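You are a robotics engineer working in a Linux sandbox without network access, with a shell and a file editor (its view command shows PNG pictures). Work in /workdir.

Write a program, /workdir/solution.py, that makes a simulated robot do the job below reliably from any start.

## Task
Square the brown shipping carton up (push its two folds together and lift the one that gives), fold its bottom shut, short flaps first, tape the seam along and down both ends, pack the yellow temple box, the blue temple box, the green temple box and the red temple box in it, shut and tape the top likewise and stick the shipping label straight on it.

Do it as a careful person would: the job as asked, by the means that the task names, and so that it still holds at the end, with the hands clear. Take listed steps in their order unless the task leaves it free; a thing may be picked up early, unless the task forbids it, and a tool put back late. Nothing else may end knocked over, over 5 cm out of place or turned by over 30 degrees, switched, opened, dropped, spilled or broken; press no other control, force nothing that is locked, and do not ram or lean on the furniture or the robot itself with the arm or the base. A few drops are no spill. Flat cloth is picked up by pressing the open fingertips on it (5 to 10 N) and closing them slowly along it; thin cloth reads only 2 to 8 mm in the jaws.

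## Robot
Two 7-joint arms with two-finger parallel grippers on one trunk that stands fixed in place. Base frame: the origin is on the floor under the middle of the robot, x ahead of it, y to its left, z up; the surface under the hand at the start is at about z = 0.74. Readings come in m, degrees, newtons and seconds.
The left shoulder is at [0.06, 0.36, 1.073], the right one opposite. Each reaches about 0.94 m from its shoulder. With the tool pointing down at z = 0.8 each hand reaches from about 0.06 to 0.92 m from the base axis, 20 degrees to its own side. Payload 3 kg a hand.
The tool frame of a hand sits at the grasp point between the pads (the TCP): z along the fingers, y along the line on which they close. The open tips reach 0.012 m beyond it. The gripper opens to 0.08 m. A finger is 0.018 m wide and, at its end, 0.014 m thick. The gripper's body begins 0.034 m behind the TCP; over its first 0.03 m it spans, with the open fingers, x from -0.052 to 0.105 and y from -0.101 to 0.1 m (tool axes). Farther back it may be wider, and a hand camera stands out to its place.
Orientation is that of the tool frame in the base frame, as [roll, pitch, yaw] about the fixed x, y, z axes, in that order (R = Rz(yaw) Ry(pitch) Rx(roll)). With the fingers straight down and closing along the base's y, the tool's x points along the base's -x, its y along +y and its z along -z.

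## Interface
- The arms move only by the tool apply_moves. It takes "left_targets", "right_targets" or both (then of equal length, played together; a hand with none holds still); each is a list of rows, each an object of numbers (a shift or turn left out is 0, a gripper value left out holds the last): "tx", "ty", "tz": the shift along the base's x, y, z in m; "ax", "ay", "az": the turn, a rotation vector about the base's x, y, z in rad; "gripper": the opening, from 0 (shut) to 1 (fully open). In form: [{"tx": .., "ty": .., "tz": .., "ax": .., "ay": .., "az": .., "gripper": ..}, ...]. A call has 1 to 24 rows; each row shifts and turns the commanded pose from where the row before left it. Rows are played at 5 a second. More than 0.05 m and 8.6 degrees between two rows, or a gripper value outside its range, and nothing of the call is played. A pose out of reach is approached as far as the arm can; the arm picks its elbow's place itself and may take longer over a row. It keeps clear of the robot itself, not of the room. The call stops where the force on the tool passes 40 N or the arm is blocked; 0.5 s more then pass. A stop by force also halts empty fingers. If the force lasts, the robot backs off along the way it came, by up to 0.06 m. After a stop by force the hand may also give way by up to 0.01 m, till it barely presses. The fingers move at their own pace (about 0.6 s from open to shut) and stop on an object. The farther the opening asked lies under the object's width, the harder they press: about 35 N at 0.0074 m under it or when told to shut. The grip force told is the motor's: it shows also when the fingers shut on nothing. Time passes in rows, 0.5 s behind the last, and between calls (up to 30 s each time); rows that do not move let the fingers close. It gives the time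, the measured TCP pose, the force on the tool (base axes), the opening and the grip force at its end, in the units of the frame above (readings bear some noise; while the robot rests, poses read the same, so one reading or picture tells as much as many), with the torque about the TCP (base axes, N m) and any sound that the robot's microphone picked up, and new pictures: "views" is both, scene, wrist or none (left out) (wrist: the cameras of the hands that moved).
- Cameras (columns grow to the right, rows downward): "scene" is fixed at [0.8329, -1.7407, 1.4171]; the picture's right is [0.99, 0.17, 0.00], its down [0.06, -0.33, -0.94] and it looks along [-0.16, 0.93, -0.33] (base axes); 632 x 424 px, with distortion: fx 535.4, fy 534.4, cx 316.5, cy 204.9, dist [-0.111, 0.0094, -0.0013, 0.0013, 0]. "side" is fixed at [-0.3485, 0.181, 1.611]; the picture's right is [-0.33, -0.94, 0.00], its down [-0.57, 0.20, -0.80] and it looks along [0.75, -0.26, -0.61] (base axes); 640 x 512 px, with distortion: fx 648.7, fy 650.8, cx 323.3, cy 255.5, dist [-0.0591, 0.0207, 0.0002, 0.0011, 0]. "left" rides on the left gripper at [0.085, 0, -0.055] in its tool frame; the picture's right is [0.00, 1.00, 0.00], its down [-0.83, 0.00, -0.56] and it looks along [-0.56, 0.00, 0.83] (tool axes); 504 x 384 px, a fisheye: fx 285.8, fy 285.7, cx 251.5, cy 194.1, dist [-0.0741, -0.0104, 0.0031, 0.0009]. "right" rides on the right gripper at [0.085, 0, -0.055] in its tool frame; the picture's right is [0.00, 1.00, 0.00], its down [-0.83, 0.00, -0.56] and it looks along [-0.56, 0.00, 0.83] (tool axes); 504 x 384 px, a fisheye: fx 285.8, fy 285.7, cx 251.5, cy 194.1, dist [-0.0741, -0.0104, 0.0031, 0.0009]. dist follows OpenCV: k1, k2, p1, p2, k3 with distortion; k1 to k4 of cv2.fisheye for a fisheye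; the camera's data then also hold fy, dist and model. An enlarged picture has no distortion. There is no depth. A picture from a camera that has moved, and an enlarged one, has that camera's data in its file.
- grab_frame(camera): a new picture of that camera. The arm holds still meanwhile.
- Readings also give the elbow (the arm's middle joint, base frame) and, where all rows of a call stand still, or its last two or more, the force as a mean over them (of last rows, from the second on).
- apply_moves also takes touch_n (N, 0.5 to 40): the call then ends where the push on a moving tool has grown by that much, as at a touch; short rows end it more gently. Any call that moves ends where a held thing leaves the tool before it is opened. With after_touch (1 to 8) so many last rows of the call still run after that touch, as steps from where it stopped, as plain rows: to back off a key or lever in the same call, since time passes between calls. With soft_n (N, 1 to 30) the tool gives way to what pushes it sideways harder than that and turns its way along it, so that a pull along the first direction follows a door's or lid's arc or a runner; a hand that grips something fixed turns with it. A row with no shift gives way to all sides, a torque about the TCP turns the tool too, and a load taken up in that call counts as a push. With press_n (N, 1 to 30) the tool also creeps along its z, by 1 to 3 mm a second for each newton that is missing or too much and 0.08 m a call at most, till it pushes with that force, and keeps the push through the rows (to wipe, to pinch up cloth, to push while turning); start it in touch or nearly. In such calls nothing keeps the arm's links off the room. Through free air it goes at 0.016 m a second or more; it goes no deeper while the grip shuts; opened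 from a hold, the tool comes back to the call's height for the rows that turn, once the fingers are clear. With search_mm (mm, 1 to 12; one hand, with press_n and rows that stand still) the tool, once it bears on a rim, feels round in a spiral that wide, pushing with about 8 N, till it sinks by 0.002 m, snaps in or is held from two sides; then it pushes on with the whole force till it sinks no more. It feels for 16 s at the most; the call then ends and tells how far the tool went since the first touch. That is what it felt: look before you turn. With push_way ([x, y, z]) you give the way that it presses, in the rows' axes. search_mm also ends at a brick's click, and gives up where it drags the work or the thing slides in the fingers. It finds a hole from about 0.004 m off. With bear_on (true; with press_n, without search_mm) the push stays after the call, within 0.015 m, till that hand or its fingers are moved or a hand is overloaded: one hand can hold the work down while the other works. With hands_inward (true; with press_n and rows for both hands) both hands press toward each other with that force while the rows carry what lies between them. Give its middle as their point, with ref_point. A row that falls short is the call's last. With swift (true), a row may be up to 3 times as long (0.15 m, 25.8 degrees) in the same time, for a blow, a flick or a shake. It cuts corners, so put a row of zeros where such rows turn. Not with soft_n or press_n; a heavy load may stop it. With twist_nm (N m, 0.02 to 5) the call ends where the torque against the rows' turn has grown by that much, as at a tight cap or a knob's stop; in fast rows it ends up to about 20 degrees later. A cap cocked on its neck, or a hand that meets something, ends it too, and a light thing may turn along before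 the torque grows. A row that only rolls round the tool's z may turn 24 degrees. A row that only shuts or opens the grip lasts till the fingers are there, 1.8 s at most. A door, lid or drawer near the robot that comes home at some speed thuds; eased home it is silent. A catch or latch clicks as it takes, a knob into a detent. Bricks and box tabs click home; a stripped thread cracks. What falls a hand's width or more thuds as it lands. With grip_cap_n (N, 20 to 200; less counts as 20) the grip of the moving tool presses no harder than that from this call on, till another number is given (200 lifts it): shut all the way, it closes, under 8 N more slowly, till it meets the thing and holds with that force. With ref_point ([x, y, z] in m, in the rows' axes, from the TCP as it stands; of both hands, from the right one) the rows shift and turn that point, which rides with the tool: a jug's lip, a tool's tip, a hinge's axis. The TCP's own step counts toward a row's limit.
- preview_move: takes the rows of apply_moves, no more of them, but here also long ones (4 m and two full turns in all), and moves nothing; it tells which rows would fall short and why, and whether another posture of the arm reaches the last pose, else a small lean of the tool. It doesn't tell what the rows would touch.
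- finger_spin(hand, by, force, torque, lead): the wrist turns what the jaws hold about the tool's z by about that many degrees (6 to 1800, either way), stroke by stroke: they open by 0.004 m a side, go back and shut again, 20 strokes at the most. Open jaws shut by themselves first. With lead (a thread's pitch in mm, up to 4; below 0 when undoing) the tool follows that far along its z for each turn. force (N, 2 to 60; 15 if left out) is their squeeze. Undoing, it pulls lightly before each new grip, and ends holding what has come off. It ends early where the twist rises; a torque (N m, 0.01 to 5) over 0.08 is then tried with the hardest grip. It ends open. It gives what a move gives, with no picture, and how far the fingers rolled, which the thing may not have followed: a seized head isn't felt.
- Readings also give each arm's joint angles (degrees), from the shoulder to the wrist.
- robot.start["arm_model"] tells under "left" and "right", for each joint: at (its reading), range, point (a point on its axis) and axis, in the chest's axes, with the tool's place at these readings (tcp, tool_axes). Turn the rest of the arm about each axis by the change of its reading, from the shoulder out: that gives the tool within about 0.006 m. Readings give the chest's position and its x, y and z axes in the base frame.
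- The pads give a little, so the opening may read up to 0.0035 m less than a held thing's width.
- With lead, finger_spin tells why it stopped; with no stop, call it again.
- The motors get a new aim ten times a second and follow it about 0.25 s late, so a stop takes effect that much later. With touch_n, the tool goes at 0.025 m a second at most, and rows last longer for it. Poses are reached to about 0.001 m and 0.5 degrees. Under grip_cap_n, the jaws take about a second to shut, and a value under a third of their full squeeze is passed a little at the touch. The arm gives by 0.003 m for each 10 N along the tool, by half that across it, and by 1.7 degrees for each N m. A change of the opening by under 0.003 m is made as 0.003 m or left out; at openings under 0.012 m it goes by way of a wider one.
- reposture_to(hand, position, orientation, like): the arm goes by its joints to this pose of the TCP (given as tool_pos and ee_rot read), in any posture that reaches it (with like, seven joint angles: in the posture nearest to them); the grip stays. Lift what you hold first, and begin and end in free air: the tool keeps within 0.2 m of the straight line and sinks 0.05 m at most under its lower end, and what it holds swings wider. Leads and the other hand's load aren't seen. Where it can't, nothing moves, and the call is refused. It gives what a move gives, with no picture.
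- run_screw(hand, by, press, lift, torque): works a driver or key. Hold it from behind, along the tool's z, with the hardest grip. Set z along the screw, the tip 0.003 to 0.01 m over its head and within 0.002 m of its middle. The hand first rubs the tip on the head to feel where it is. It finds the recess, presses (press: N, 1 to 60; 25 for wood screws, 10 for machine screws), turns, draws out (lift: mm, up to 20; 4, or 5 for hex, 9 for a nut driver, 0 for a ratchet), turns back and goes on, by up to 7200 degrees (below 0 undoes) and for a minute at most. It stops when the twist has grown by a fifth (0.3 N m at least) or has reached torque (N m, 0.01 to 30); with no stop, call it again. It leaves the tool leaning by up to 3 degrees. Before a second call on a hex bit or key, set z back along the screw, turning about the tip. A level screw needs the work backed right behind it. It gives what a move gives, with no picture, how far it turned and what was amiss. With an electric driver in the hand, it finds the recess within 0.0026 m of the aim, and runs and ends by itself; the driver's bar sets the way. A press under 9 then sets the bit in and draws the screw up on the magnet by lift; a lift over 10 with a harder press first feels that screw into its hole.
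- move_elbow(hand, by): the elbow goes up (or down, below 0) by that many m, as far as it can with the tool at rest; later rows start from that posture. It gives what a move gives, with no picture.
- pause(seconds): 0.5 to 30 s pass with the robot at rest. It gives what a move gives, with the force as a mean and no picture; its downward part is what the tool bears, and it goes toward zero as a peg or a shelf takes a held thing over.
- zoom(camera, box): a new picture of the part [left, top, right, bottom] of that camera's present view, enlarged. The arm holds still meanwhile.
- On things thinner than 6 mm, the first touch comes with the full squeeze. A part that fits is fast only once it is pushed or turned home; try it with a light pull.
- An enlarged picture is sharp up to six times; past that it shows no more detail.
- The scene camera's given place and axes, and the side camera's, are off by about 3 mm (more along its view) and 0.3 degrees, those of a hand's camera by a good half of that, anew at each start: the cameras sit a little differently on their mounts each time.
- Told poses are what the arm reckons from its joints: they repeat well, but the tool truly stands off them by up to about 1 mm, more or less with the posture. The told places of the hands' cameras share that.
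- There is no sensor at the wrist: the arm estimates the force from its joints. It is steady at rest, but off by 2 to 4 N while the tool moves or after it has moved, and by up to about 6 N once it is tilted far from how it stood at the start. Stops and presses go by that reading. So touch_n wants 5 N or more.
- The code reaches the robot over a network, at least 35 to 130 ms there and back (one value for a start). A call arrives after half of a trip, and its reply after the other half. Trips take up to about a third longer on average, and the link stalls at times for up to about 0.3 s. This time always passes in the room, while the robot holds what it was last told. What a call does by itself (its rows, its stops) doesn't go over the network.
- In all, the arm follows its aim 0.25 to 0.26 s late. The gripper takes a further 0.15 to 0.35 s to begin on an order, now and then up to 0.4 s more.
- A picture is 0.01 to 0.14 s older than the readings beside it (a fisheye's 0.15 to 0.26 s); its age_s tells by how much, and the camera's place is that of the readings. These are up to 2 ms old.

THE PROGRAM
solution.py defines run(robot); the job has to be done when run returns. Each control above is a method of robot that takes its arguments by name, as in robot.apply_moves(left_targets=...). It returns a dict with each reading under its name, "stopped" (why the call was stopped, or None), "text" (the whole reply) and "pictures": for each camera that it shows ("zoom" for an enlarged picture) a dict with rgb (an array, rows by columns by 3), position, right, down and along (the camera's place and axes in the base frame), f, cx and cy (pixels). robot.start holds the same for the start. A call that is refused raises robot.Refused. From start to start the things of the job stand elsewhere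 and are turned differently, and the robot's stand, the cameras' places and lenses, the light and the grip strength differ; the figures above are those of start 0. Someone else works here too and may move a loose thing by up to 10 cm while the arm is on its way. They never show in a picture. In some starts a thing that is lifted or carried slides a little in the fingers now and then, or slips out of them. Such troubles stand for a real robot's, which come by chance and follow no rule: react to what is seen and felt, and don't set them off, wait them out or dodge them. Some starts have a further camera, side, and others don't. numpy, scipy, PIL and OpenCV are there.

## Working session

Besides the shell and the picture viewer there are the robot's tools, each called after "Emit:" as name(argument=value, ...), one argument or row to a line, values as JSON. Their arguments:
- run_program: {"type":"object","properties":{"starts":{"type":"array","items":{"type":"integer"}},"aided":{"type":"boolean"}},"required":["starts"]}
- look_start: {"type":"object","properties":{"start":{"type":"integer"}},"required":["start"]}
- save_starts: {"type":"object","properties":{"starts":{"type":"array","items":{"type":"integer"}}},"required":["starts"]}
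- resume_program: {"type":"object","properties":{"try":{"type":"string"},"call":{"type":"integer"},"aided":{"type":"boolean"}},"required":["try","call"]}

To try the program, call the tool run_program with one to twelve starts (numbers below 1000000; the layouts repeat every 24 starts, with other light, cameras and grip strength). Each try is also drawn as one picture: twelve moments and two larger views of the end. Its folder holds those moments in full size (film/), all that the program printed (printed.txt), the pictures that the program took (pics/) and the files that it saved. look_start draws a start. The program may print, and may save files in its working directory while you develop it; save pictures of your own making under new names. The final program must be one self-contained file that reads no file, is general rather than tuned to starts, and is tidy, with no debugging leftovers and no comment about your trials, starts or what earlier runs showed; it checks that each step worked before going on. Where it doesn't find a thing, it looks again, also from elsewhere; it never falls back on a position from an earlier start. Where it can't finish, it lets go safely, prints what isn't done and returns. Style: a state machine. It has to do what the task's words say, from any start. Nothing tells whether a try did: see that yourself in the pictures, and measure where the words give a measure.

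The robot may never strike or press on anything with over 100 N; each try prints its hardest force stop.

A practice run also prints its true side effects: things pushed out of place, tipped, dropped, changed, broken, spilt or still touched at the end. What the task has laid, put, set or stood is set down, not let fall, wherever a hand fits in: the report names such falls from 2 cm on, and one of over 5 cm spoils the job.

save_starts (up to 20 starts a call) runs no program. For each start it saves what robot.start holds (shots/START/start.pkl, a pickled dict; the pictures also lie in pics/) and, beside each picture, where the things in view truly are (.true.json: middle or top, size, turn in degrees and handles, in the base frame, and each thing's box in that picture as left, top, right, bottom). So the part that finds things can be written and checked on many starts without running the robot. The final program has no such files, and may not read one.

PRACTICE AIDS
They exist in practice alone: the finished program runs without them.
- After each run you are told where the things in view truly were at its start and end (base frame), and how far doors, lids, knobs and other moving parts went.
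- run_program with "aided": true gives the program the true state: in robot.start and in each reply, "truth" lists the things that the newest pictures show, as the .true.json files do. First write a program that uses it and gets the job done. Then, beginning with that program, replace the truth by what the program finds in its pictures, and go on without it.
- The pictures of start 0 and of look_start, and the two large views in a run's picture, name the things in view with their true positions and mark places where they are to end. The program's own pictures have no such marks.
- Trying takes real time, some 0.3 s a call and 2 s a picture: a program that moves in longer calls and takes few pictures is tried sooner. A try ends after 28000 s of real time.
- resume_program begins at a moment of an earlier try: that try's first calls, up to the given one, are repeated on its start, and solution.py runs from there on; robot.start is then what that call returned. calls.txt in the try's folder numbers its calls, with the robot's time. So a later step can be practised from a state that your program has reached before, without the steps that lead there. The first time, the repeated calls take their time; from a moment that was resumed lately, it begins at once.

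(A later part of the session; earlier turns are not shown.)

Emit:
run_program(
  starts=[180,192,193,194,195,196,197,199,200,201,202,203],
)

```text
start 180: the program ran to its end; ended at 1151 s after 540 calls; force stops 0; side effects: none; picture: runs/107_start180/film.png
truly, at the start (base frame, m): brown shipping carton middle [0.628, -0.2, 0.742], turned -34.0 degrees; yellow temple box middle [0.456, -0.097, 0.757], turned 40.0 degrees; brown shipping carton inside top [0.604, -0.237, 0.828], turned -34.0 degrees; blue temple box middle [0.365, -0.044, 0.757], turned -12.0 degrees; green temple box middle [0.564, -0.005, 0.757], turned 57.0 degrees; red temple box middle [0.488, 0.042, 0.757], turned 48.0 degrees; shipping label middle [0.618, 0.144, 0.815], turned -30.0 degrees; brown shipping carton left bottom flap middle [0.549, -0.255, 0.749], turned to 0.0 degrees (shut 90.0, open 0.0); brown shipping carton front bottom flap middle [0.576, -0.278, 0.742], turned to 0.0 degrees (shut 90.0, open 0.0); label feeder middle [0.631, 0.166, 0.777], turned -30.0 degrees; brown shipping carton back bottom flap middle [0.717, -0.372, 0.752], turned to 0.0 degrees (shut 90.0, open 0.0); brown shipping carton left wall middle [0.599, -0.18, 0.749], turned to 2.0 degrees (shut 90.0, open 0.0); brown shipping carton right bottom flap middle [0.749, -0.388, 0.745], turned to -0.0 degrees (shut 90.0, open 0.0); brown shipping carton back wall middle [0.77, -0.294, 0.752], turned to 178.0 degrees (shut 90.0, open 0.0); brown shipping carton right wall middle [0.799, -0.314, 0.745], turned to 2.0 degrees (shut 90.0, open 0.0); brown shipping carton left top flap middle [0.649, -0.105, 0.749], turned to 0.0 degrees (shut 90.0, open 0.0)
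truly, at the end (base frame, m): brown shipping carton middle [0.694, -0.179, 0.792], turned -59.0 degrees; yellow temple box middle [0.587, -0.137, 0.764], turned -145.0 degrees; brown shipping carton inside top [0.62, -0.224, 0.748], turned -59.0 degrees; blue temple box middle [0.684, -0.301, 0.764], turned -150.0 degrees; green temple box middle [0.662, -0.265, 0.764], turned 30.0 degrees; red temple box middle [0.629, -0.207, 0.762], turned 31.0 degrees; shipping label middle [0.667, -0.221, 0.845], turned 30.0 degrees; brown shipping carton back top flap middle [0.586, -0.251, 0.843], turned to 90.0 degrees (shut 90.0, open 0.0); brown shipping carton right top flap middle [0.66, -0.295, 0.839], turned to 89.9 degrees (shut 90.0, open 0.0); brown shipping carton back wall middle [0.548, -0.273, 0.792], turned to 92.2 degrees (shut 90.0, open 0.0); brown shipping carton right wall middle [0.684, -0.331, 0.792], turned to 87.8 degrees (shut 90.0, open 0.0); brown shipping carton front top flap middle [0.657, -0.201, 0.843], turned to 90.2 degrees (shut 90.0, open 0.0); brown shipping carton left top flap middle [0.583, -0.158, 0.839], turned to 89.9 degrees (shut 90.0, open 0.0)
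truly, parts that move: brown shipping carton left bottom flap turns from 90 (shut) to 0 (open) degrees: 0 at the start, -0.3 to 128 on the way, 89.7 at the end; brown shipping carton front bottom flap turns from 90 (shut) to 0 (open) degrees: 0 at the start, -1.5 to 90.3 on the way, 90 at the end; brown shipping carton back bottom flap turns from 90 (shut) to 0 (open) degrees: 0 at the start, -5.2 to 90.3 on the way, 90 at the end; brown shipping carton left wall turns from 90 (shut) to 0 (open) degrees: 2 at the start, 2 to 131.4 on the way, 87.8 at the end; brown shipping carton right bottom flap turns from 90 (shut) to 0 (open) degrees: -0 at the start, -0 to 130.9 on the way, 89.7 at the end; brown shipping carton back wall turns from 90 (shut) to 0 (open) degrees: 178 at the start, 48.6 to 178 on the way, 92.2 at the end; brown shipping carton right wall turns from 90 (shut) to 0 (open) degrees: 2 at the start, 2 to 131.4 on the way, 87.8 at the end; brown shipping carton left top flap turns from 90 (shut) to 0 (open) degrees: 0 at the start, -0.7 to 132.8 on the way, 89.9 at the end
212 TROUBLE pick_box the yellow box is not in the jaws ['pick_box:1683', 'require:777']
373 TROUBLE fold_long_flaps a long flap is not down ['fold_long_flaps:1091']
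540 end None real=1485 [] {'take_gun': 3, 'pick_box': 5}

start 192: the program ran to its end; ended at 1087 s after 529 calls; force stops 0; side effects: none; picture: runs/107_start192/film.png
truly, at the start (base frame, m): brown shipping carton middle [0.6, -0.251, 0.742], turned -34.0 degrees; yellow temple box middle [0.392, -0.104, 0.757], turned 36.0 degrees; brown shipping carton inside top [0.575, -0.288, 0.828], turned -34.0 degrees; blue temple box middle [0.375, -0.014, 0.757], turned 54.0 degrees; green temple box middle [0.531, -0.035, 0.757], turned 52.0 degrees; red temple box middle [0.486, 0.065, 0.757], turned -86.0 degrees; shipping label middle [0.595, 0.126, 0.815], turned -38.0 degrees; label feeder middle [0.611, 0.146, 0.777], turned -38.0 degrees; brown shipping carton left bottom flap middle [0.52, -0.306, 0.749], turned to 0.0 degrees (shut 90.0, open 0.0); brown shipping carton front bottom flap middle [0.547, -0.329, 0.742], turned to 0.0 degrees (shut 90.0, open 0.0); brown shipping carton left wall middle [0.57, -0.231, 0.749], turned to 2.0 degrees (shut 90.0, open 0.0); brown shipping carton back bottom flap middle [0.688, -0.424, 0.752], turned to 0.0 degrees (shut 90.0, open 0.0); brown shipping carton left top flap middle [0.621, -0.157, 0.749], turned to 0.0 degrees (shut 90.0, open 0.0); brown shipping carton front top flap middle [0.652, -0.173, 0.742], turned to 0.0 degrees (shut 90.0, open 0.0); brown shipping carton back wall middle [0.741, -0.346, 0.752], turned to 178.0 degrees (shut 90.0, open 0.0); brown shipping carton right bottom flap middle [0.72, -0.44, 0.745], turned to -0.0 degrees (shut 90.0, open 0.0)
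truly, at the end (base frame, m): brown shipping carton middle [0.663, -0.213, 0.792], turned -60.0 degrees; yellow temple box middle [0.555, -0.172, 0.764], turned 34.0 degrees; brown shipping carton inside top [0.587, -0.256, 0.748], turned -60.0 degrees; blue temple box middle [0.652, -0.334, 0.764], turned 30.0 degrees; green temple box middle [0.629, -0.299, 0.764], turned 30.0 degrees; red temple box middle [0.599, -0.24, 0.762], turned -150.0 degrees; shipping label middle [0.634, -0.251, 0.845], turned 31.0 degrees; brown shipping carton right top flap middle [0.627, -0.328, 0.839], turned to 89.9 degrees (shut 90.0, open 0.0); brown shipping carton back top flap middle [0.553, -0.283, 0.843], turned to 90.0 degrees (shut 90.0, open 0.0); brown shipping carton back wall middle [0.515, -0.305, 0.792], turned to 92.1 degrees (shut 90.0, open 0.0); brown shipping carton right wall middle [0.65, -0.364, 0.792], turned to 87.9 degrees (shut 90.0, open 0.0); brown shipping carton front top flap middle [0.625, -0.234, 0.843], turned to 90.2 degrees (shut 90.0, open 0.0); brown shipping carton left top flap middle [0.551, -0.19, 0.839], turned to 89.9 degrees (shut 90.0, open 0.0); brown shipping carton back bottom flap middle [0.553, -0.283, 0.742], turned to 90.0 degrees (shut 90.0, open 0.0)
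truly, parts that move: brown shipping carton left bottom flap turns from 90 (shut) to 0 (open) degrees: 0 at the start, -0.6 to 130.4 on the way, 89.7 at the end; brown shipping carton front bottom flap turns from 90 (shut) to 0 (open) degrees: 0 at the start, -1.5 to 90.3 on the way, 90 at the end; brown shipping carton left wall turns from 90 (shut) to 0 (open) degrees: 2 at the start, 2 to 133.1 on the way, 87.9 at the end; brown shipping carton back bottom flap turns from 90 (shut) to 0 (open) degrees: 0 at the start, -5.5 to 90.3 on the way, 90 at the end; brown shipping carton left top flap turns from 90 (shut) to 0 (open) degrees: 0 at the start, -0.9 to 133.7 on the way, 89.9 at the end; brown shipping carton front top flap turns from 90 (shut) to 0 (open) degrees: 0 at the start, -5.4 to 90.3 on the way, 90.2 at the end; brown shipping carton back wall turns from 90 (shut) to 0 (open) degrees: 178 at the start, 46.9 to 178 on the way, 92.1 at the end; brown shipping carton right bottom flap turns from 90 (shut) to 0 (open) degrees: -0 at the start, -0.8 to 130.4 on the way, 89.7 at the end
529 end None real=1413 [] {'take_gun': 3, 'pick_box': 6, 'shift_box': 2}

start 193: the program ran to its end; ended at 1095 s after 524 calls; force stops 0; side effects: none; picture: runs/107_start193/film.png
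truly, at the start (base frame, m): brown shipping carton middle [0.662, -0.24, 0.742], turned -54.0 degrees; yellow temple box middle [0.437, -0.193, 0.757], turned 55.0 degrees; brown shipping carton inside top [0.626, -0.266, 0.828], turned -54.0 degrees; blue temple box middle [0.346, -0.128, 0.757], turned 177.0 degrees; green temple box middle [0.534, -0.054, 0.757], turned -9.0 degrees; red temple box middle [0.437, -0.006, 0.757], turned 48.0 degrees; shipping label middle [0.621, 0.03, 0.815], turned -55.0 degrees; label feeder middle [0.642, 0.045, 0.777], turned -55.0 degrees; brown shipping carton back bottom flap middle [0.686, -0.433, 0.752], turned to 0.0 degrees (shut 90.0, open 0.0); brown shipping carton front bottom flap middle [0.586, -0.295, 0.742], turned to 0.0 degrees (shut 90.0, open 0.0); brown shipping carton left bottom flap middle [0.569, -0.264, 0.749], turned to 0.0 degrees (shut 90.0, open 0.0); brown shipping carton right bottom flap middle [0.71, -0.459, 0.745], turned to -0.0 degrees (shut 90.0, open 0.0); brown shipping carton left top flap middle [0.714, -0.159, 0.749], turned to 0.0 degrees (shut 90.0, open 0.0); brown shipping carton left wall middle [0.641, -0.212, 0.749], turned to 2.0 degrees (shut 90.0, open 0.0); brown shipping carton back wall middle [0.762, -0.378, 0.752], turned to 178.0 degrees (shut 90.0, open 0.0); brown shipping carton front top flap middle [0.738, -0.185, 0.742], turned to 0.0 degrees (shut 90.0, open 0.0)
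truly, at the end (base frame, m): brown shipping carton middle [0.627, -0.25, 0.792], turned -60.0 degrees; yellow temple box middle [0.515, -0.209, 0.764], turned 37.0 degrees; brown shipping carton inside top [0.552, -0.293, 0.748], turned -60.0 degrees; blue temple box middle [0.612, -0.372, 0.764], turned -151.0 degrees; green temple box middle [0.594, -0.334, 0.764], turned 29.0 degrees; red temple box middle [0.561, -0.278, 0.762], turned 30.0 degrees; shipping label middle [0.601, -0.289, 0.845], turned 30.0 degrees; brown shipping carton right top flap middle [0.591, -0.365, 0.839], turned to 89.8 degrees (shut 90.0, open 0.0); brown shipping carton back top flap middle [0.517, -0.321, 0.843], turned to 90.0 degrees (shut 90.0, open 0.0); brown shipping carton right wall middle [0.614, -0.402, 0.792], turned to 87.7 degrees (shut 90.0, open 0.0); brown shipping carton back wall middle [0.48, -0.342, 0.792], turned to 92.3 degrees (shut 90.0, open 0.0); brown shipping carton front top flap middle [0.589, -0.272, 0.843], turned to 90.1 degrees (shut 90.0, open 0.0); brown shipping carton left top flap middle [0.515, -0.227, 0.839], turned to 89.8 degrees (shut 90.0, open 0.0); brown shipping carton right bottom flap middle [0.591, -0.365, 0.745], turned to 89.7 degrees (shut 90.0, open 0.0); brown shipping carton back bottom flap middle [0.517, -0.321, 0.742], turned to 90.0 degrees (shut 90.0, open 0.0)
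truly, parts that move: brown shipping carton back bottom flap turns from 90 (shut) to 0 (open) degrees: 0 at the start, -4.6 to 90.3 on the way, 90 at the end; brown shipping carton front bottom flap turns from 90 (shut) to 0 (open) degrees: 0 at the start, -1.5 to 90.3 on the way, 90 at the end; brown shipping carton left bottom flap turns from 90 (shut) to 0 (open) degrees: 0 at the start, 0 to 128.6 on the way, 89.7 at the end; brown shipping carton right bottom flap turns from 90 (shut) to 0 (open) degrees: -0 at the start, -0 to 129.1 on the way, 89.7 at the end; brown shipping carton left top flap turns from 90 (shut) to 0 (open) degrees: 0 at the start, -0.7 to 132.4 on the way, 89.8 at the end; brown shipping carton left wall turns from 90 (shut) to 0 (open) degrees: 2 at the start, 2 to 131.3 on the way, 87.7 at the end; brown shipping carton back wall turns from 90 (shut) to 0 (open) degrees: 178 at the start, 48.7 to 178 on the way, 92.3 at the end; brown shipping carton front top flap turns from 90 (shut) to 0 (open) degrees: 0 at the start, -6.9 to 90.3 on the way, 90.1 at the end
524 end None real=1406 [] {'take_gun': 3, 'pick_box': 5, 'shift_box': 1}

start 194: the program ran to its end; ended at 1012 s after 499 calls; force stops 0; side effects: none; picture: runs/107_start194/film.png
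truly, at the start (base frame, m): brown shipping carton middle [0.645, -0.168, 0.742], turned -45.0 degrees; yellow temple box middle [0.473, -0.083, 0.757], turned -141.0 degrees; brown shipping carton inside top [0.613, -0.2, 0.828], turned -45.0 degrees; blue temple box middle [0.378, -0.023, 0.757], turned -103.0 degrees; green temple box middle [0.564, 0.012, 0.757], turned 46.0 degrees; red temple box middle [0.538, 0.08, 0.757], turned -135.0 degrees; shipping label middle [0.634, 0.139, 0.815], turned -45.0 degrees; brown shipping carton back bottom flap middle [0.699, -0.355, 0.752], turned to 0.0 degrees (shut 90.0, open 0.0); brown shipping carton front bottom flap middle [0.578, -0.235, 0.742], turned to 0.0 degrees (shut 90.0, open 0.0); brown shipping carton left bottom flap middle [0.556, -0.207, 0.749], turned to 0.0 degrees (shut 90.0, open 0.0); brown shipping carton right bottom flap middle [0.726, -0.377, 0.745], turned to -0.0 degrees (shut 90.0, open 0.0); label feeder middle [0.653, 0.158, 0.777], turned -45.0 degrees; brown shipping carton back wall middle [0.765, -0.289, 0.752], turned to 178.0 degrees (shut 90.0, open 0.0); brown shipping carton left wall middle [0.62, -0.144, 0.749], turned to 2.0 degrees (shut 90.0, open 0.0); brown shipping carton right wall middle [0.79, -0.314, 0.745], turned to 2.0 degrees (shut 90.0, open 0.0); brown shipping carton back top flap middle [0.831, -0.222, 0.752], turned to 0.0 degrees (shut 90.0, open 0.0)
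truly, at the end (base frame, m): brown shipping carton middle [0.696, -0.181, 0.792], turned -59.0 degrees; yellow temple box middle [0.587, -0.14, 0.764], turned -146.0 degrees; brown shipping carton inside top [0.621, -0.225, 0.748], turned -59.0 degrees; blue temple box middle [0.683, -0.303, 0.764], turned -150.0 degrees; green temple box middle [0.663, -0.266, 0.764], turned 30.0 degrees; red temple box middle [0.631, -0.207, 0.762], turned 31.0 degrees; shipping label middle [0.669, -0.219, 0.845], turned 31.0 degrees; brown shipping carton back top flap middle [0.587, -0.252, 0.843], turned to 90.0 degrees (shut 90.0, open 0.0); brown shipping carton right top flap middle [0.661, -0.296, 0.839], turned to 89.9 degrees (shut 90.0, open 0.0); brown shipping carton back wall middle [0.549, -0.274, 0.792], turned to 92.3 degrees (shut 90.0, open 0.0); brown shipping carton right wall middle [0.684, -0.333, 0.792], turned to 87.7 degrees (shut 90.0, open 0.0); brown shipping carton front top flap middle [0.658, -0.203, 0.843], turned to 90.2 degrees (shut 90.0, open 0.0); brown shipping carton left top flap middle [0.584, -0.159, 0.839], turned to 89.9 degrees (shut 90.0, open 0.0)
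truly, parts that move: brown shipping carton back bottom flap turns from 90 (shut) to 0 (open) degrees: 0 at the start, -5.2 to 90.3 on the way, 90 at the end; brown shipping carton front bottom flap turns from 90 (shut) to 0 (open) degrees: 0 at the start, -1.4 to 90.3 on the way, 90 at the end; brown shipping carton left bottom flap turns from 90 (shut) to 0 (open) degrees: 0 at the start, 0 to 128.8 on the way, 89.7 at the end; brown shipping carton right bottom flap turns from 90 (shut) to 0 (open) degrees: -0 at the start, -0.1 to 131.8 on the way, 89.7 at the end; brown shipping carton back wall turns from 90 (shut) to 0 (open) degrees: 178 at the start, 48.2 to 178 on the way, 92.3 at the end; brown shipping carton left wall turns from 90 (shut) to 0 (open) degrees: 2 at the start, 2 to 131.8 on the way, 87.7 at the end; brown shipping carton right wall turns from 90 (shut) to 0 (open) degrees: 2 at the start, 2 to 131.8 on the way, 87.7 at the end; brown shipping carton back top flap turns from 90 (shut) to 0 (open) degrees: 0 at the start, -1 to 90.3 on the way, 90 at the end
499 end None real=1380 [] {'take_gun': 3, 'pick_box': 4}

start 195: the program ran to its end; ended at 1081 s after 510 calls; force stops 0; side effects: none; picture: runs/107_start195/film.png
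truly, at the start (base frame, m): brown shipping carton middle [0.645, -0.168, 0.742], turned -45.0 degrees; yellow temple box middle [0.457, -0.094, 0.757], turned 47.0 degrees; brown shipping carton inside top [0.613, -0.2, 0.828], turned -45.0 degrees; blue temple box middle [0.401, -0.038, 0.757], turned 43.0 degrees; green temple box middle [0.564, 0.012, 0.757], turned 46.0 degrees; red temple box middle [0.507, 0.068, 0.757], turned 43.0 degrees; shipping label middle [0.634, 0.139, 0.815], turned -45.0 degrees; label feeder middle [0.653, 0.158, 0.777], turned -45.0 degrees; brown shipping carton left bottom flap middle [0.556, -0.207, 0.749], turned to 0.0 degrees (shut 90.0, open 0.0); brown shipping carton front bottom flap middle [0.578, -0.235, 0.742], turned to 0.0 degrees (shut 90.0, open 0.0); brown shipping carton left wall middle [0.62, -0.144, 0.749], turned to 2.0 degrees (shut 90.0, open 0.0); brown shipping carton left top flap middle [0.684, -0.08, 0.749], turned to 0.0 degrees (shut 90.0, open 0.0); brown shipping carton back bottom flap middle [0.699, -0.355, 0.752], turned to 0.0 degrees (shut 90.0, open 0.0); brown shipping carton right bottom flap middle [0.726, -0.377, 0.745], turned to -0.0 degrees (shut 90.0, open 0.0); brown shipping carton front top flap middle [0.711, -0.102, 0.742], turned to 0.0 degrees (shut 90.0, open 0.0); brown shipping carton back wall middle [0.765, -0.289, 0.752], turned to 178.0 degrees (shut 90.0, open 0.0)
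truly, at the end (base frame, m): brown shipping carton middle [0.696, -0.18, 0.792], turned -60.0 degrees; yellow temple box middle [0.586, -0.133, 0.764], turned -147.0 degrees; brown shipping carton inside top [0.622, -0.224, 0.748], turned -60.0 degrees; blue temple box middle [0.679, -0.3, 0.764], turned 28.0 degrees; green temple box middle [0.609, -0.169, 0.764], turned -147.0 degrees; red temple box middle [0.644, -0.228, 0.76], turned 30.0 degrees; shipping label middle [0.668, -0.221, 0.845], turned 29.0 degrees; brown shipping carton back top flap middle [0.587, -0.252, 0.843], turned to 90.0 degrees (shut 90.0, open 0.0); brown shipping carton right top flap middle [0.662, -0.296, 0.839], turned to 89.9 degrees (shut 90.0, open 0.0); brown shipping carton back wall middle [0.55, -0.274, 0.792], turned to 92.2 degrees (shut 90.0, open 0.0); brown shipping carton right wall middle [0.685, -0.332, 0.792], turned to 87.8 degrees (shut 90.0, open 0.0); brown shipping carton front top flap middle [0.659, -0.202, 0.843], turned to 90.1 degrees (shut 90.0, open 0.0); brown shipping carton left top flap middle [0.585, -0.158, 0.839], turned to 89.9 degrees (shut 90.0, open 0.0)
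truly, parts that move: brown shipping carton left bottom flap turns from 90 (shut) to 0 (open) degrees: 0 at the start, -0.6 to 131.2 on the way, 89.7 at the end; brown shipping carton front bottom flap turns from 90 (shut) to 0 (open) degrees: 0 at the start, -1.5 to 90.3 on the way, 90 at the end; brown shipping carton left wall turns from 90 (shut) to 0 (open) degrees: 2 at the start, 2 to 130.9 on the way, 87.8 at the end; brown shipping carton left top flap turns from 90 (shut) to 0 (open) degrees: 0 at the start, -0.6 to 131.5 on the way, 89.9 at the end; brown shipping carton back bottom flap turns from 90 (shut) to 0 (open) degrees: 0 at the start, -4.7 to 90.3 on the way, 90 at the end; brown shipping carton right bottom flap turns from 90 (shut) to 0 (open) degrees: -0 at the start, -0 to 129.7 on the way, 89.7 at the end; brown shipping carton front top flap turns from 90 (shut) to 0 (open) degrees: 0 at the start, -4.4 to 90.3 on the way, 90.1 at the end; brown shipping carton back wall turns from 90 (shut) to 0 (open) degrees: 178 at the start, 49.1 to 178 on the way, 92.2 at the end
510 end None real=1406 [] {'take_gun': 3, 'pick_box': 4}

start 196: the program ran to its end; ended at 1043 s after 500 calls; force stops 0; side effects: none; picture: runs/107_start196/film.png
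truly, at the start (base frame, m): brown shipping carton middle [0.63, -0.195, 0.742], turned -51.0 degrees; yellow temple box middle [0.438, -0.14, 0.757], turned 46.0 degrees; brown shipping carton inside top [0.595, -0.223, 0.828], turned -51.0 degrees; blue temple box middle [0.366, -0.041, 0.757], turned 153.0 degrees; green temple box middle [0.527, -0.033, 0.757], turned 39.0 degrees; red temple box middle [0.476, 0.018, 0.757], turned -125.0 degrees; shipping label middle [0.616, 0.08, 0.815], turned -42.0 degrees; brown shipping carton back bottom flap middle [0.663, -0.386, 0.752], turned to 0.0 degrees (shut 90.0, open 0.0); brown shipping carton right bottom flap middle [0.688, -0.411, 0.745], turned to -0.0 degrees (shut 90.0, open 0.0); brown shipping carton front bottom flap middle [0.556, -0.254, 0.742], turned to 0.0 degrees (shut 90.0, open 0.0); label feeder middle [0.633, 0.099, 0.777], turned -42.0 degrees; brown shipping carton left bottom flap middle [0.537, -0.224, 0.749], turned to 0.0 degrees (shut 90.0, open 0.0); brown shipping carton back wall middle [0.736, -0.328, 0.752], turned to 178.0 degrees (shut 90.0, open 0.0); brown shipping carton right wall middle [0.758, -0.355, 0.745], turned to 2.0 degrees (shut 90.0, open 0.0); brown shipping carton left wall middle [0.608, -0.168, 0.749], turned to 2.0 degrees (shut 90.0, open 0.0); brown shipping carton back top flap middle [0.809, -0.269, 0.752], turned to 0.0 degrees (shut 90.0, open 0.0)
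truly, at the end (base frame, m): brown shipping carton middle [0.661, -0.213, 0.792], turned -59.0 degrees; yellow temple box middle [0.548, -0.172, 0.764], turned 36.0 degrees; brown shipping carton inside top [0.586, -0.258, 0.748], turned -59.0 degrees; blue temple box middle [0.645, -0.335, 0.764], turned 28.0 degrees; green temple box middle [0.573, -0.206, 0.764], turned 36.0 degrees; red temple box middle [0.611, -0.266, 0.762], turned -147.0 degrees; shipping label middle [0.635, -0.254, 0.845], turned 32.0 degrees; brown shipping carton right top flap middle [0.627, -0.329, 0.839], turned to 89.9 degrees (shut 90.0, open 0.0); brown shipping carton back top flap middle [0.552, -0.286, 0.843], turned to 90.0 degrees (shut 90.0, open 0.0); brown shipping carton back wall middle [0.515, -0.308, 0.792], turned to 92.3 degrees (shut 90.0, open 0.0); brown shipping carton right wall middle [0.65, -0.365, 0.792], turned to 87.7 degrees (shut 90.0, open 0.0); brown shipping carton front top flap middle [0.624, -0.236, 0.843], turned to 90.2 degrees (shut 90.0, open 0.0); brown shipping carton left top flap middle [0.549, -0.192, 0.839], turned to 89.9 degrees (shut 90.0, open 0.0); brown shipping carton back bottom flap middle [0.552, -0.286, 0.742], turned to 90.0 degrees (shut 90.0, open 0.0)
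truly, parts that move: brown shipping carton back bottom flap turns from 90 (shut) to 0 (open) degrees: 0 at the start, -5.2 to 90.3 on the way, 90 at the end; brown shipping carton right bottom flap turns from 90 (shut) to 0 (open) degrees: -0 at the start, -0.1 to 131.2 on the way, 89.7 at the end; brown shipping carton front bottom flap turns from 90 (shut) to 0 (open) degrees: 0 at the start, -1.5 to 90.3 on the way, 90 at the end; brown shipping carton left bottom flap turns from 90 (shut) to 0 (open) degrees: 0 at the start, -0.7 to 131.8 on the way, 89.7 at the end; brown shipping carton back wall turns from 90 (shut) to 0 (open) degrees: 178 at the start, 48 to 178 on the way, 92.3 at the end; brown shipping carton right wall turns from 90 (shut) to 0 (open) degrees: 2 at the start, 2 to 132 on the way, 87.7 at the end; brown shipping carton left wall turns from 90 (shut) to 0 (open) degrees: 2 at the start, 2 to 132 on the way, 87.7 at the end; brown shipping carton back top flap turns from 90 (shut) to 0 (open) degrees: 0 at the start, -0.3 to 90.3 on the way, 90 at the end
499 end None real=1371 [] {'take_gun': 3, 'pick_box': 4}

start 197: the program ran to its end; ended at 1017 s after 498 calls; force stops 0; side effects: none; picture: runs/107_start197/film.png
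truly, at the start (base frame, m): brown shipping carton middle [0.602, -0.241, 0.742], turned -36.0 degrees; yellow temple box middle [0.492, -0.093, 0.757], turned 49.0 degrees; brown shipping carton inside top [0.576, -0.277, 0.828], turned -36.0 degrees; blue temple box middle [0.384, -0.05, 0.757], turned 55.0 degrees; green temple box middle [0.571, 0.023, 0.757], turned -160.0 degrees; red temple box middle [0.501, 0.105, 0.757], turned -163.0 degrees; shipping label middle [0.656, 0.141, 0.815], turned -48.0 degrees; brown shipping carton left bottom flap middle [0.521, -0.294, 0.749], turned to 0.0 degrees (shut 90.0, open 0.0); brown shipping carton left wall middle [0.573, -0.221, 0.749], turned to 2.0 degrees (shut 90.0, open 0.0); brown shipping carton front bottom flap middle [0.547, -0.317, 0.742], turned to 0.0 degrees (shut 90.0, open 0.0); brown shipping carton left top flap middle [0.626, -0.148, 0.749], turned to 0.0 degrees (shut 90.0, open 0.0); label feeder middle [0.676, 0.158, 0.777], turned -48.0 degrees; brown shipping carton front top flap middle [0.656, -0.165, 0.742], turned to 0.0 degrees (shut 90.0, open 0.0); brown shipping carton back bottom flap middle [0.685, -0.416, 0.752], turned to 0.0 degrees (shut 90.0, open 0.0); brown shipping carton back wall middle [0.74, -0.34, 0.752], turned to 178.0 degrees (shut 90.0, open 0.0); brown shipping carton right bottom flap middle [0.716, -0.433, 0.745], turned to -0.0 degrees (shut 90.0, open 0.0)
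truly, at the end (base frame, m): brown shipping carton middle [0.692, -0.18, 0.792], turned -58.0 degrees; yellow temple box middle [0.58, -0.136, 0.764], turned 34.0 degrees; brown shipping carton inside top [0.618, -0.225, 0.748], turned -58.0 degrees; blue temple box middle [0.679, -0.296, 0.764], turned 30.0 degrees; green temple box middle [0.605, -0.171, 0.764], turned -145.0 degrees; red temple box middle [0.642, -0.228, 0.762], turned -148.0 degrees; shipping label middle [0.666, -0.225, 0.845], turned 31.0 degrees; brown shipping carton back top flap middle [0.585, -0.254, 0.843], turned to 90.0 degrees (shut 90.0, open 0.0); brown shipping carton right top flap middle [0.66, -0.296, 0.839], turned to 89.9 degrees (shut 90.0, open 0.0); brown shipping carton back wall middle [0.548, -0.276, 0.792], turned to 92.3 degrees (shut 90.0, open 0.0); brown shipping carton right wall middle [0.684, -0.332, 0.792], turned to 87.7 degrees (shut 90.0, open 0.0); brown shipping carton front top flap middle [0.655, -0.202, 0.843], turned to 90.2 degrees (shut 90.0, open 0.0); brown shipping carton left top flap middle [0.58, -0.16, 0.839], turned to 89.9 degrees (shut 90.0, open 0.0)
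truly, parts that move: brown shipping carton left bottom flap turns from 90 (shut) to 0 (open) degrees: 0 at the start, -0.5 to 129.9 on the way, 89.7 at the end; brown shipping carton left wall turns from 90 (shut) to 0 (open) degrees: 2 at the start, 2 to 124 on the way, 87.7 at the end; brown shipping carton front bottom flap turns from 90 (shut) to 0 (open) degrees: 0 at the start, -1.4 to 90.3 on the way, 90 at the end; brown shipping carton left top flap turns from 90 (shut) to 0 (open) degrees: 0 at the start, -0.7 to 131.5 on the way, 89.9 at the end; brown shipping carton front top flap turns from 90 (shut) to 0 (open) degrees: 0 at the start, -2.6 to 90.3 on the way, 90.2 at the end; brown shipping carton back bottom flap turns from 90 (shut) to 0 (open) degrees: 0 at the start, -5.1 to 90.3 on the way, 90 at the end; brown shipping carton back wall turns from 90 (shut) to 0 (open) degrees: 178 at the start, 56 to 178 on the way, 92.3 at the end; brown shipping carton right bottom flap turns from 90 (shut) to 0 (open) degrees: -0 at the start, -0 to 131.1 on the way, 89.7 at the end
498 end None real=1319 [] {'take_gun': 3, 'pick_box': 4}

start 199: the program ran to its end; ended at 1117 s after 522 calls; force stops 0; side effects: none; picture: runs/107_start199/film.png
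truly, at the start (base frame, m): brown shipping carton middle [0.645, -0.168, 0.742], turned -45.0 degrees; yellow temple box middle [0.457, -0.094, 0.757], turned 47.0 degrees; brown shipping carton inside top [0.613, -0.2, 0.828], turned -45.0 degrees; blue temple box middle [0.4, -0.018, 0.757], turned -88.0 degrees; green temple box middle [0.564, 0.012, 0.757], turned 46.0 degrees; red temple box middle [0.507, 0.069, 0.757], turned 43.0 degrees; shipping label middle [0.634, 0.139, 0.815], turned -45.0 degrees; label feeder middle [0.653, 0.158, 0.777], turned -45.0 degrees; brown shipping carton left bottom flap middle [0.556, -0.207, 0.749], turned to 0.0 degrees (shut 90.0, open 0.0); brown shipping carton front bottom flap middle [0.579, -0.235, 0.742], turned to 0.0 degrees (shut 90.0, open 0.0); brown shipping carton left wall middle [0.62, -0.143, 0.749], turned to 2.0 degrees (shut 90.0, open 0.0); brown shipping carton back bottom flap middle [0.699, -0.355, 0.752], turned to 0.0 degrees (shut 90.0, open 0.0); brown shipping carton left top flap middle [0.684, -0.08, 0.749], turned to 0.0 degrees (shut 90.0, open 0.0); brown shipping carton right bottom flap middle [0.726, -0.377, 0.745], turned to -0.0 degrees (shut 90.0, open 0.0); brown shipping carton back wall middle [0.765, -0.288, 0.752], turned to 178.0 degrees (shut 90.0, open 0.0); brown shipping carton front top flap middle [0.711, -0.102, 0.742], turned to 0.0 degrees (shut 90.0, open 0.0)
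truly, at the end (base frame, m): brown shipping carton middle [0.696, -0.18, 0.792], turned -60.0 degrees; yellow temple box middle [0.584, -0.139, 0.764], turned 36.0 degrees; brown shipping carton inside top [0.622, -0.224, 0.748], turned -60.0 degrees; blue temple box middle [0.684, -0.3, 0.764], turned -151.0 degrees; green temple box middle [0.665, -0.263, 0.764], turned -152.0 degrees; red temple box middle [0.628, -0.202, 0.762], turned 33.0 degrees; shipping label middle [0.667, -0.216, 0.845], turned 30.0 degrees; brown shipping carton back top flap middle [0.587, -0.252, 0.843], turned to 90.0 degrees (shut 90.0, open 0.0); brown shipping carton right top flap middle [0.662, -0.295, 0.839], turned to 89.9 degrees (shut 90.0, open 0.0); brown shipping carton back wall middle [0.55, -0.274, 0.792], turned to 92.3 degrees (shut 90.0, open 0.0); brown shipping carton right wall middle [0.685, -0.332, 0.792], turned to 87.7 degrees (shut 90.0, open 0.0); brown shipping carton front top flap middle [0.659, -0.202, 0.843], turned to 90.2 degrees (shut 90.0, open 0.0)
truly, parts that move: brown shipping carton left bottom flap turns from 90 (shut) to 0 (open) degrees: 0 at the start, 0 to 132.5 on the way, 89.7 at the end; brown shipping carton front bottom flap turns from 90 (shut) to 0 (open) degrees: 0 at the start, -1.5 to 90.3 on the way, 90 at the end; brown shipping carton left wall turns from 90 (shut) to 0 (open) degrees: 2 at the start, 2 to 131.4 on the way, 87.7 at the end; brown shipping carton back bottom flap turns from 90 (shut) to 0 (open) degrees: 0 at the start, -4.9 to 90.3 on the way, 90 at the end; brown shipping carton left top flap turns from 90 (shut) to 0 (open) degrees: 0 at the start, -0.8 to 134.1 on the way, 89.9 at the end; brown shipping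 carton right bottom flap turns from 90 (shut) to 0 (open) degrees: -0 at the start, -0 to 129.1 on the way, 89.7 at the end; brown shipping carton back wall turns from 90 (shut) to 0 (open) degrees: 178 at the start, 48.6 to 178 on the way, 92.3 at the end; brown shipping carton front top flap turns from 90 (shut) to 0 (open) degrees: 0 at the start, -5.5 to 90.3 on the way, 90.2 at the end
101 TROUBLE bring_gun stopped (right hand): the held thing left the tool; the commanded pose is now the measured one ['bring_gun:1294', 'carry_gun:1289']
522 end None real=1491 [] {'take_gun': 5, 'pick_box': 4}

start 200: the program ran to its end; ended at 1061 s after 525 calls; force stops 0; side effects: none; picture: runs/107_start200/film.png
truly, at the start (base frame, m): brown shipping carton middle [0.645, -0.239, 0.742], turned -45.0 degrees; yellow temple box middle [0.457, -0.165, 0.757], turned 47.0 degrees; brown shipping carton inside top [0.613, -0.271, 0.828], turned -45.0 degrees; blue temple box middle [0.378, -0.091, 0.757], turned 20.0 degrees; green temple box middle [0.564, -0.059, 0.757], turned 46.0 degrees; red temple box middle [0.507, -0.002, 0.757], turned 43.0 degrees; shipping label middle [0.634, 0.069, 0.815], turned -45.0 degrees; brown shipping carton left bottom flap middle [0.556, -0.278, 0.749], turned to 0.0 degrees (shut 90.0, open 0.0); brown shipping carton front bottom flap middle [0.579, -0.305, 0.742], turned to 0.0 degrees (shut 90.0, open 0.0); label feeder middle [0.653, 0.087, 0.777], turned -45.0 degrees; brown shipping carton left wall middle [0.62, -0.214, 0.749], turned to 2.0 degrees (shut 90.0, open 0.0); brown shipping carton back bottom flap middle [0.699, -0.425, 0.752], turned to 0.0 degrees (shut 90.0, open 0.0); brown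 shipping carton left top flap middle [0.684, -0.151, 0.749], turned to 0.0 degrees (shut 90.0, open 0.0); brown shipping carton right bottom flap middle [0.726, -0.448, 0.745], turned to -0.0 degrees (shut 90.0, open 0.0); brown shipping carton front top flap middle [0.711, -0.173, 0.742], turned to 0.0 degrees (shut 90.0, open 0.0); brown shipping carton back wall middle [0.765, -0.359, 0.752], turned to 178.0 degrees (shut 90.0, open 0.0)
truly, at the end (base frame, m): brown shipping carton middle [0.663, -0.212, 0.792], turned -60.0 degrees; yellow temple box middle [0.553, -0.165, 0.764], turned 33.0 degrees; brown shipping carton inside top [0.588, -0.256, 0.748], turned -60.0 degrees; blue temple box middle [0.65, -0.332, 0.764], turned 29.0 degrees; green temple box middle [0.575, -0.201, 0.764], turned 33.0 degrees; red temple box middle [0.611, -0.26, 0.762], turned 31.0 degrees; shipping label middle [0.634, -0.252, 0.845], turned 29.0 degrees; brown shipping carton right top flap middle [0.628, -0.327, 0.839], turned to 89.9 degrees (shut 90.0, open 0.0); brown shipping carton back top flap middle [0.554, -0.283, 0.843], turned to 90.0 degrees (shut 90.0, open 0.0); brown shipping carton back wall middle [0.516, -0.305, 0.792], turned to 92.3 degrees (shut 90.0, open 0.0); brown shipping carton right wall middle [0.65, -0.364, 0.792], turned to 87.7 degrees (shut 90.0, open 0.0); brown shipping carton front top flap middle [0.626, -0.234, 0.843], turned to 90.2 degrees (shut 90.0, open 0.0); brown shipping carton left top flap middle [0.552, -0.189, 0.839], turned to 89.9 degrees (shut 90.0, open 0.0); brown shipping carton right bottom flap middle [0.628, -0.327, 0.745], turned to 89.7 degrees (shut 90.0, open 0.0); brown shipping carton back bottom flap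 middle [0.554, -0.283, 0.742], turned to 90.0 degrees (shut 90.0, open 0.0)
truly, parts that move: brown shipping carton left bottom flap turns from 90 (shut) to 0 (open) degrees: 0 at the start, 0 to 133 on the way, 89.7 at the end; brown shipping carton front bottom flap turns from 90 (shut) to 0 (open) degrees: 0 at the start, -1.5 to 90.3 on the way, 90 at the end; brown shipping carton left wall turns from 90 (shut) to 0 (open) degrees: 2 at the start, 2 to 131.8 on the way, 87.7 at the end; brown shipping carton back bottom flap turns from 90 (shut) to 0 (open) degrees: 0 at the start, -4.5 to 90.3 on the way, 90 at the end; brown shipping carton left top flap turns from 90 (shut) to 0 (open) degrees: 0 at the start, -0.7 to 131.5 on the way, 89.9 at the end; brown shipping carton right bottom flap turns from 90 (shut) to 0 (open) degrees: -0 at the start, -0.3 to 128.2 on the way, 89.7 at the end; brown shipping carton front top flap turns from 90 (shut) to 0 (open) degrees: 0 at the start, -3.5 to 90.3 on the way, 90.2 at the end; brown shipping carton back wall turns from 90 (shut) to 0 (open) degrees: 178 at the start, 48.2 to 178 on the way, 92.3 at the end
274 TROUBLE place_box stopped in row 8 (right hand): the held thing left the tool; the commanded pose is now the measured one ['place_box:1785', 'move:710']
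525 end None real=1370 [] {'take_gun': 3, 'pick_box': 5}

start 201: the program ran to its end; ended at 1020 s after 505 calls; force stops 0; side effects: none; picture: runs/107_start201/film.png
truly, at the start (base frame, m): brown shipping carton middle [0.652, -0.176, 0.742], turned -59.0 degrees; yellow temple box middle [0.427, -0.143, 0.757], turned 56.0 degrees; brown shipping carton inside top [0.614, -0.199, 0.828], turned -59.0 degrees; blue temple box middle [0.361, -0.09, 0.757], turned -128.0 degrees; green temple box middle [0.522, -0.03, 0.757], turned -157.0 degrees; red temple box middle [0.455, 0.035, 0.757], turned 58.0 degrees; shipping label middle [0.575, 0.122, 0.815], turned -57.0 degrees; label feeder middle [0.597, 0.136, 0.777], turned -57.0 degrees; brown shipping carton front bottom flap middle [0.572, -0.225, 0.742], turned to 0.0 degrees (shut 90.0, open 0.0); brown shipping carton left bottom flap middle [0.557, -0.193, 0.749], turned to 0.0 degrees (shut 90.0, open 0.0); brown shipping carton back bottom flap middle [0.66, -0.37, 0.752], turned to 0.0 degrees (shut 90.0, open 0.0); brown shipping carton right bottom flap middle [0.681, -0.398, 0.745], turned to -0.0 degrees (shut 90.0, open 0.0); brown shipping carton left wall middle [0.634, -0.146, 0.749], turned to 2.0 degrees (shut 90.0, open 0.0); brown shipping carton back wall middle [0.74, -0.322, 0.752], turned to 178.0 degrees (shut 90.0, open 0.0); brown shipping carton right wall middle [0.758, -0.352, 0.745], turned to 2.0 degrees (shut 90.0, open 0.0); brown shipping carton left top flap middle [0.711, -0.1, 0.749], turned to 0.0 degrees (shut 90.0, open 0.0)
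truly, at the end (base frame, m): brown shipping carton middle [0.66, -0.213, 0.792], turned -59.0 degrees; yellow temple box middle [0.55, -0.168, 0.764], turned 34.0 degrees; brown shipping carton inside top [0.586, -0.258, 0.748], turned -59.0 degrees; blue temple box middle [0.648, -0.333, 0.764], turned -152.0 degrees; green temple box middle [0.57, -0.206, 0.764], turned 34.0 degrees; red temple box middle [0.608, -0.262, 0.762], turned 32.0 degrees; shipping label middle [0.634, -0.252, 0.845], turned 31.0 degrees; brown shipping carton right top flap middle [0.627, -0.329, 0.839], turned to 89.9 degrees (shut 90.0, open 0.0); brown shipping carton back top flap middle [0.552, -0.286, 0.843], turned to 90.0 degrees (shut 90.0, open 0.0); brown shipping carton back wall middle [0.515, -0.308, 0.792], turned to 92.2 degrees (shut 90.0, open 0.0); brown shipping carton right wall middle [0.65, -0.365, 0.792], turned to 87.8 degrees (shut 90.0, open 0.0); brown shipping carton front top flap middle [0.623, -0.235, 0.843], turned to 90.1 degrees (shut 90.0, open 0.0); brown shipping carton left top flap middle [0.548, -0.192, 0.839], turned to 89.9 degrees (shut 90.0, open 0.0); brown shipping carton right bottom flap middle [0.627, -0.329, 0.745], turned to 89.7 degrees (shut 90.0, open 0.0); brown shipping carton back bottom flap middle [0.552, -0.286, 0.742], turned to 90.0 degrees (shut 90.0, open 0.0)
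truly, parts that move: brown shipping carton front bottom flap turns from 90 (shut) to 0 (open) degrees: 0 at the start, -1.4 to 90.3 on the way, 90 at the end; brown shipping carton left bottom flap turns from 90 (shut) to 0 (open) degrees: 0 at the start, 0 to 133 on the way, 89.7 at the end; brown shipping carton back bottom flap turns from 90 (shut) to 0 (open) degrees: 0 at the start, -4.6 to 90.3 on the way, 90 at the end; brown shipping carton right bottom flap turns from 90 (shut) to 0 (open) degrees: -0 at the start, -0.2 to 129.1 on the way, 89.7 at the end; brown shipping carton left wall turns from 90 (shut) to 0 (open) degrees: 2 at the start, 2 to 131.9 on the way, 87.8 at the end; brown shipping carton back wall turns from 90 (shut) to 0 (open) degrees: 178 at the start, 48.1 to 178 on the way, 92.2 at the end; brown shipping carton right wall turns from 90 (shut) to 0 (open) degrees: 2 at the start, 2 to 131.9 on the way, 87.8 at the end; brown shipping carton left top flap turns from 90 (shut) to 0 (open) degrees: 0 at the start, -1 to 131.5 on the way, 89.9 at the end
505 end None real=1367 [] {'take_gun': 3, 'pick_box': 4}

start 202: the program ran to its end; ended at 1077 s after 518 calls; force stops 0; side effects: none; picture: runs/107_start202/film.png
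truly, at the start (base frame, m): brown shipping carton middle [0.645, -0.168, 0.742], turned -45.0 degrees; yellow temple box middle [0.457, -0.094, 0.757], turned 47.0 degrees; brown shipping carton inside top [0.613, -0.2, 0.828], turned -45.0 degrees; blue temple box middle [0.349, -0.054, 0.757], turned -92.0 degrees; green temple box middle [0.564, 0.012, 0.757], turned 46.0 degrees; red temple box middle [0.507, 0.068, 0.757], turned 43.0 degrees; shipping label middle [0.634, 0.139, 0.815], turned -45.0 degrees; brown shipping carton back bottom flap middle [0.699, -0.355, 0.752], turned to 0.0 degrees (shut 90.0, open 0.0); brown shipping carton front bottom flap middle [0.578, -0.235, 0.742], turned to 0.0 degrees (shut 90.0, open 0.0); brown shipping carton left bottom flap middle [0.556, -0.207, 0.749], turned to 0.0 degrees (shut 90.0, open 0.0); brown shipping carton right bottom flap middle [0.726, -0.377, 0.745], turned to -0.0 degrees (shut 90.0, open 0.0); label feeder middle [0.653, 0.158, 0.777], turned -45.0 degrees; brown shipping carton back wall middle [0.765, -0.289, 0.752], turned to 178.0 degrees (shut 90.0, open 0.0); brown shipping carton left wall middle [0.62, -0.144, 0.749], turned to 2.0 degrees (shut 90.0, open 0.0); brown shipping carton right wall middle [0.79, -0.314, 0.745], turned to 2.0 degrees (shut 90.0, open 0.0); brown shipping carton back top flap middle [0.831, -0.222, 0.752], turned to 0.0 degrees (shut 90.0, open 0.0)
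truly, at the end (base frame, m): brown shipping carton middle [0.696, -0.179, 0.792], turned -59.0 degrees; yellow temple box middle [0.583, -0.134, 0.764], turned 33.0 degrees; brown shipping carton inside top [0.621, -0.223, 0.748], turned -59.0 degrees; blue temple box middle [0.681, -0.292, 0.764], turned -150.0 degrees; green temple box middle [0.608, -0.168, 0.764], turned -147.0 degrees; red temple box middle [0.643, -0.228, 0.76], turned 31.0 degrees; shipping label middle [0.671, -0.22, 0.845], turned 32.0 degrees; brown shipping carton back top flap middle [0.587, -0.251, 0.843], turned to 90.0 degrees (shut 90.0, open 0.0); brown shipping carton right top flap middle [0.661, -0.294, 0.839], turned to 89.9 degrees (shut 90.0, open 0.0); brown shipping carton back wall middle [0.549, -0.273, 0.792], turned to 92.1 degrees (shut 90.0, open 0.0); brown shipping carton right wall middle [0.685, -0.331, 0.792], turned to 87.9 degrees (shut 90.0, open 0.0); brown shipping carton front top flap middle [0.659, -0.201, 0.843], turned to 90.1 degrees (shut 90.0, open 0.0)
truly, parts that move: brown shipping carton back bottom flap turns from 90 (shut) to 0 (open) degrees: 0 at the start, -5.5 to 90.3 on the way, 90 at the end; brown shipping carton front bottom flap turns from 90 (shut) to 0 (open) degrees: 0 at the start, -1.3 to 90.3 on the way, 90 at the end; brown shipping carton left bottom flap turns from 90 (shut) to 0 (open) degrees: 0 at the start, 0 to 130.9 on the way, 89.7 at the end; brown shipping carton right bottom flap turns from 90 (shut) to 0 (open) degrees: -0 at the start, -0.4 to 131.3 on the way, 89.7 at the end; brown shipping carton back wall turns from 90 (shut) to 0 (open) degrees: 178 at the start, 48.4 to 178 on the way, 92.1 at the end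; brown shipping carton left wall turns from 90 (shut) to 0 (open) degrees: 2 at the start, 2 to 131.6 on the way, 87.9 at the end; brown shipping carton right wall turns from 90 (shut) to 0 (open) degrees: 2 at the start, 2 to 131.6 on the way, 87.9 at the end; brown shipping carton back top flap turns from 90 (shut) to 0 (open) degrees: 0 at the start, -0.5 to 90.3 on the way, 90 at the end
240 TROUBLE pick_box the blue box is not in the jaws ['pick_box:1683', 'require:777']
518 end None real=1380 [] {'take_gun': 3, 'pick_box': 5}

start 203: the program ran to its end; ended at 1092 s after 528 calls; force stops 0; side effects: none; picture: runs/107_start203/film.png
truly, at the start (base frame, m): brown shipping carton middle [0.6, -0.248, 0.742], turned -35.0 degrees; yellow temple box middle [0.459, -0.131, 0.757], turned 36.0 degrees; brown shipping carton inside top [0.574, -0.285, 0.828], turned -35.0 degrees; blue temple box middle [0.405, -0.039, 0.757], turned 21.0 degrees; green temple box middle [0.549, 0.019, 0.757], turned 18.0 degrees; red temple box middle [0.708, -0.022, 0.757], turned -27.0 degrees; shipping label middle [0.628, 0.159, 0.815], turned -59.0 degrees; label feeder middle [0.651, 0.173, 0.777], turned -59.0 degrees; brown shipping carton left bottom flap middle [0.519, -0.301, 0.749], turned to 0.0 degrees (shut 90.0, open 0.0); brown shipping carton front bottom flap middle [0.546, -0.325, 0.742], turned to 0.0 degrees (shut 90.0, open 0.0); brown shipping carton left wall middle [0.571, -0.228, 0.749], turned to 2.0 degrees (shut 90.0, open 0.0); brown shipping carton back bottom flap middle [0.684, -0.423, 0.752], turned to 0.0 degrees (shut 90.0, open 0.0); brown shipping carton back wall middle [0.739, -0.347, 0.752], turned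 to 178.0 degrees (shut 90.0, open 0.0); brown shipping carton left top flap middle [0.623, -0.155, 0.749], turned to 0.0 degrees (shut 90.0, open 0.0); brown shipping carton front top flap middle [0.654, -0.172, 0.742], turned to 0.0 degrees (shut 90.0, open 0.0); brown shipping carton right bottom flap middle [0.715, -0.44, 0.745], turned to -0.0 degrees (shut 90.0, open 0.0)
truly, at the end (base frame, m): brown shipping carton middle [0.685, -0.191, 0.792], turned -57.0 degrees; yellow temple box middle [0.573, -0.152, 0.764], turned 37.0 degrees; brown shipping carton inside top [0.612, -0.238, 0.748], turned -57.0 degrees; blue temple box middle [0.678, -0.309, 0.764], turned 33.0 degrees; green temple box middle [0.597, -0.186, 0.764], turned 38.0 degrees; red temple box middle [0.639, -0.247, 0.762], turned 35.0 degrees; shipping label middle [0.66, -0.235, 0.845], turned 33.0 degrees; brown shipping carton back top flap middle [0.579, -0.268, 0.843], turned to 90.0 degrees (shut 90.0, open 0.0); brown shipping carton right top flap middle [0.656, -0.308, 0.839], turned to 89.9 degrees (shut 90.0, open 0.0); brown shipping carton back wall middle [0.543, -0.291, 0.792], turned to 92.2 degrees (shut 90.0, open 0.0); brown shipping carton right wall middle [0.681, -0.343, 0.792], turned to 87.8 degrees (shut 90.0, open 0.0); brown shipping carton front top flap middle [0.648, -0.215, 0.843], turned to 90.2 degrees (shut 90.0, open 0.0); brown shipping carton left top flap middle [0.572, -0.174, 0.839], turned to 89.9 degrees (shut 90.0, open 0.0); brown shipping carton right bottom flap middle [0.656, -0.308, 0.745], turned to 89.7 degrees (shut 90.0, open 0.0)
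truly, parts that move: brown shipping carton left bottom flap turns from 90 (shut) to 0 (open) degrees: 0 at the start, -0.4 to 126.6 on the way, 89.7 at the end; brown shipping carton front bottom flap turns from 90 (shut) to 0 (open) degrees: 0 at the start, -1.5 to 90.3 on the way, 90 at the end; brown shipping carton left wall turns from 90 (shut) to 0 (open) degrees: 2 at the start, 2 to 132.6 on the way, 87.8 at the end; brown shipping carton back bottom flap turns from 90 (shut) to 0 (open) degrees: 0 at the start, -5.1 to 90.3 on the way, 90 at the end; brown shipping carton back wall turns from 90 (shut) to 0 (open) degrees: 178 at the start, 47.4 to 178 on the way, 92.2 at the end; brown shipping carton left top flap turns from 90 (shut) to 0 (open) degrees: 0 at the start, -0.4 to 130.5 on the way, 89.9 at the end; brown shipping carton front top flap turns from 90 (shut) to 0 (open) degrees: 0 at the start, -4.1 to 90.3 on the way, 90.2 at the end; brown shipping carton right bottom flap turns from 90 (shut) to 0 (open) degrees: -0 at the start, -0.2 to 133.3 on the way, 89.7 at the end
528 end None real=1436 [] {'take_gun': 3, 'pick_box': 5, 'shift_box': 1}
```

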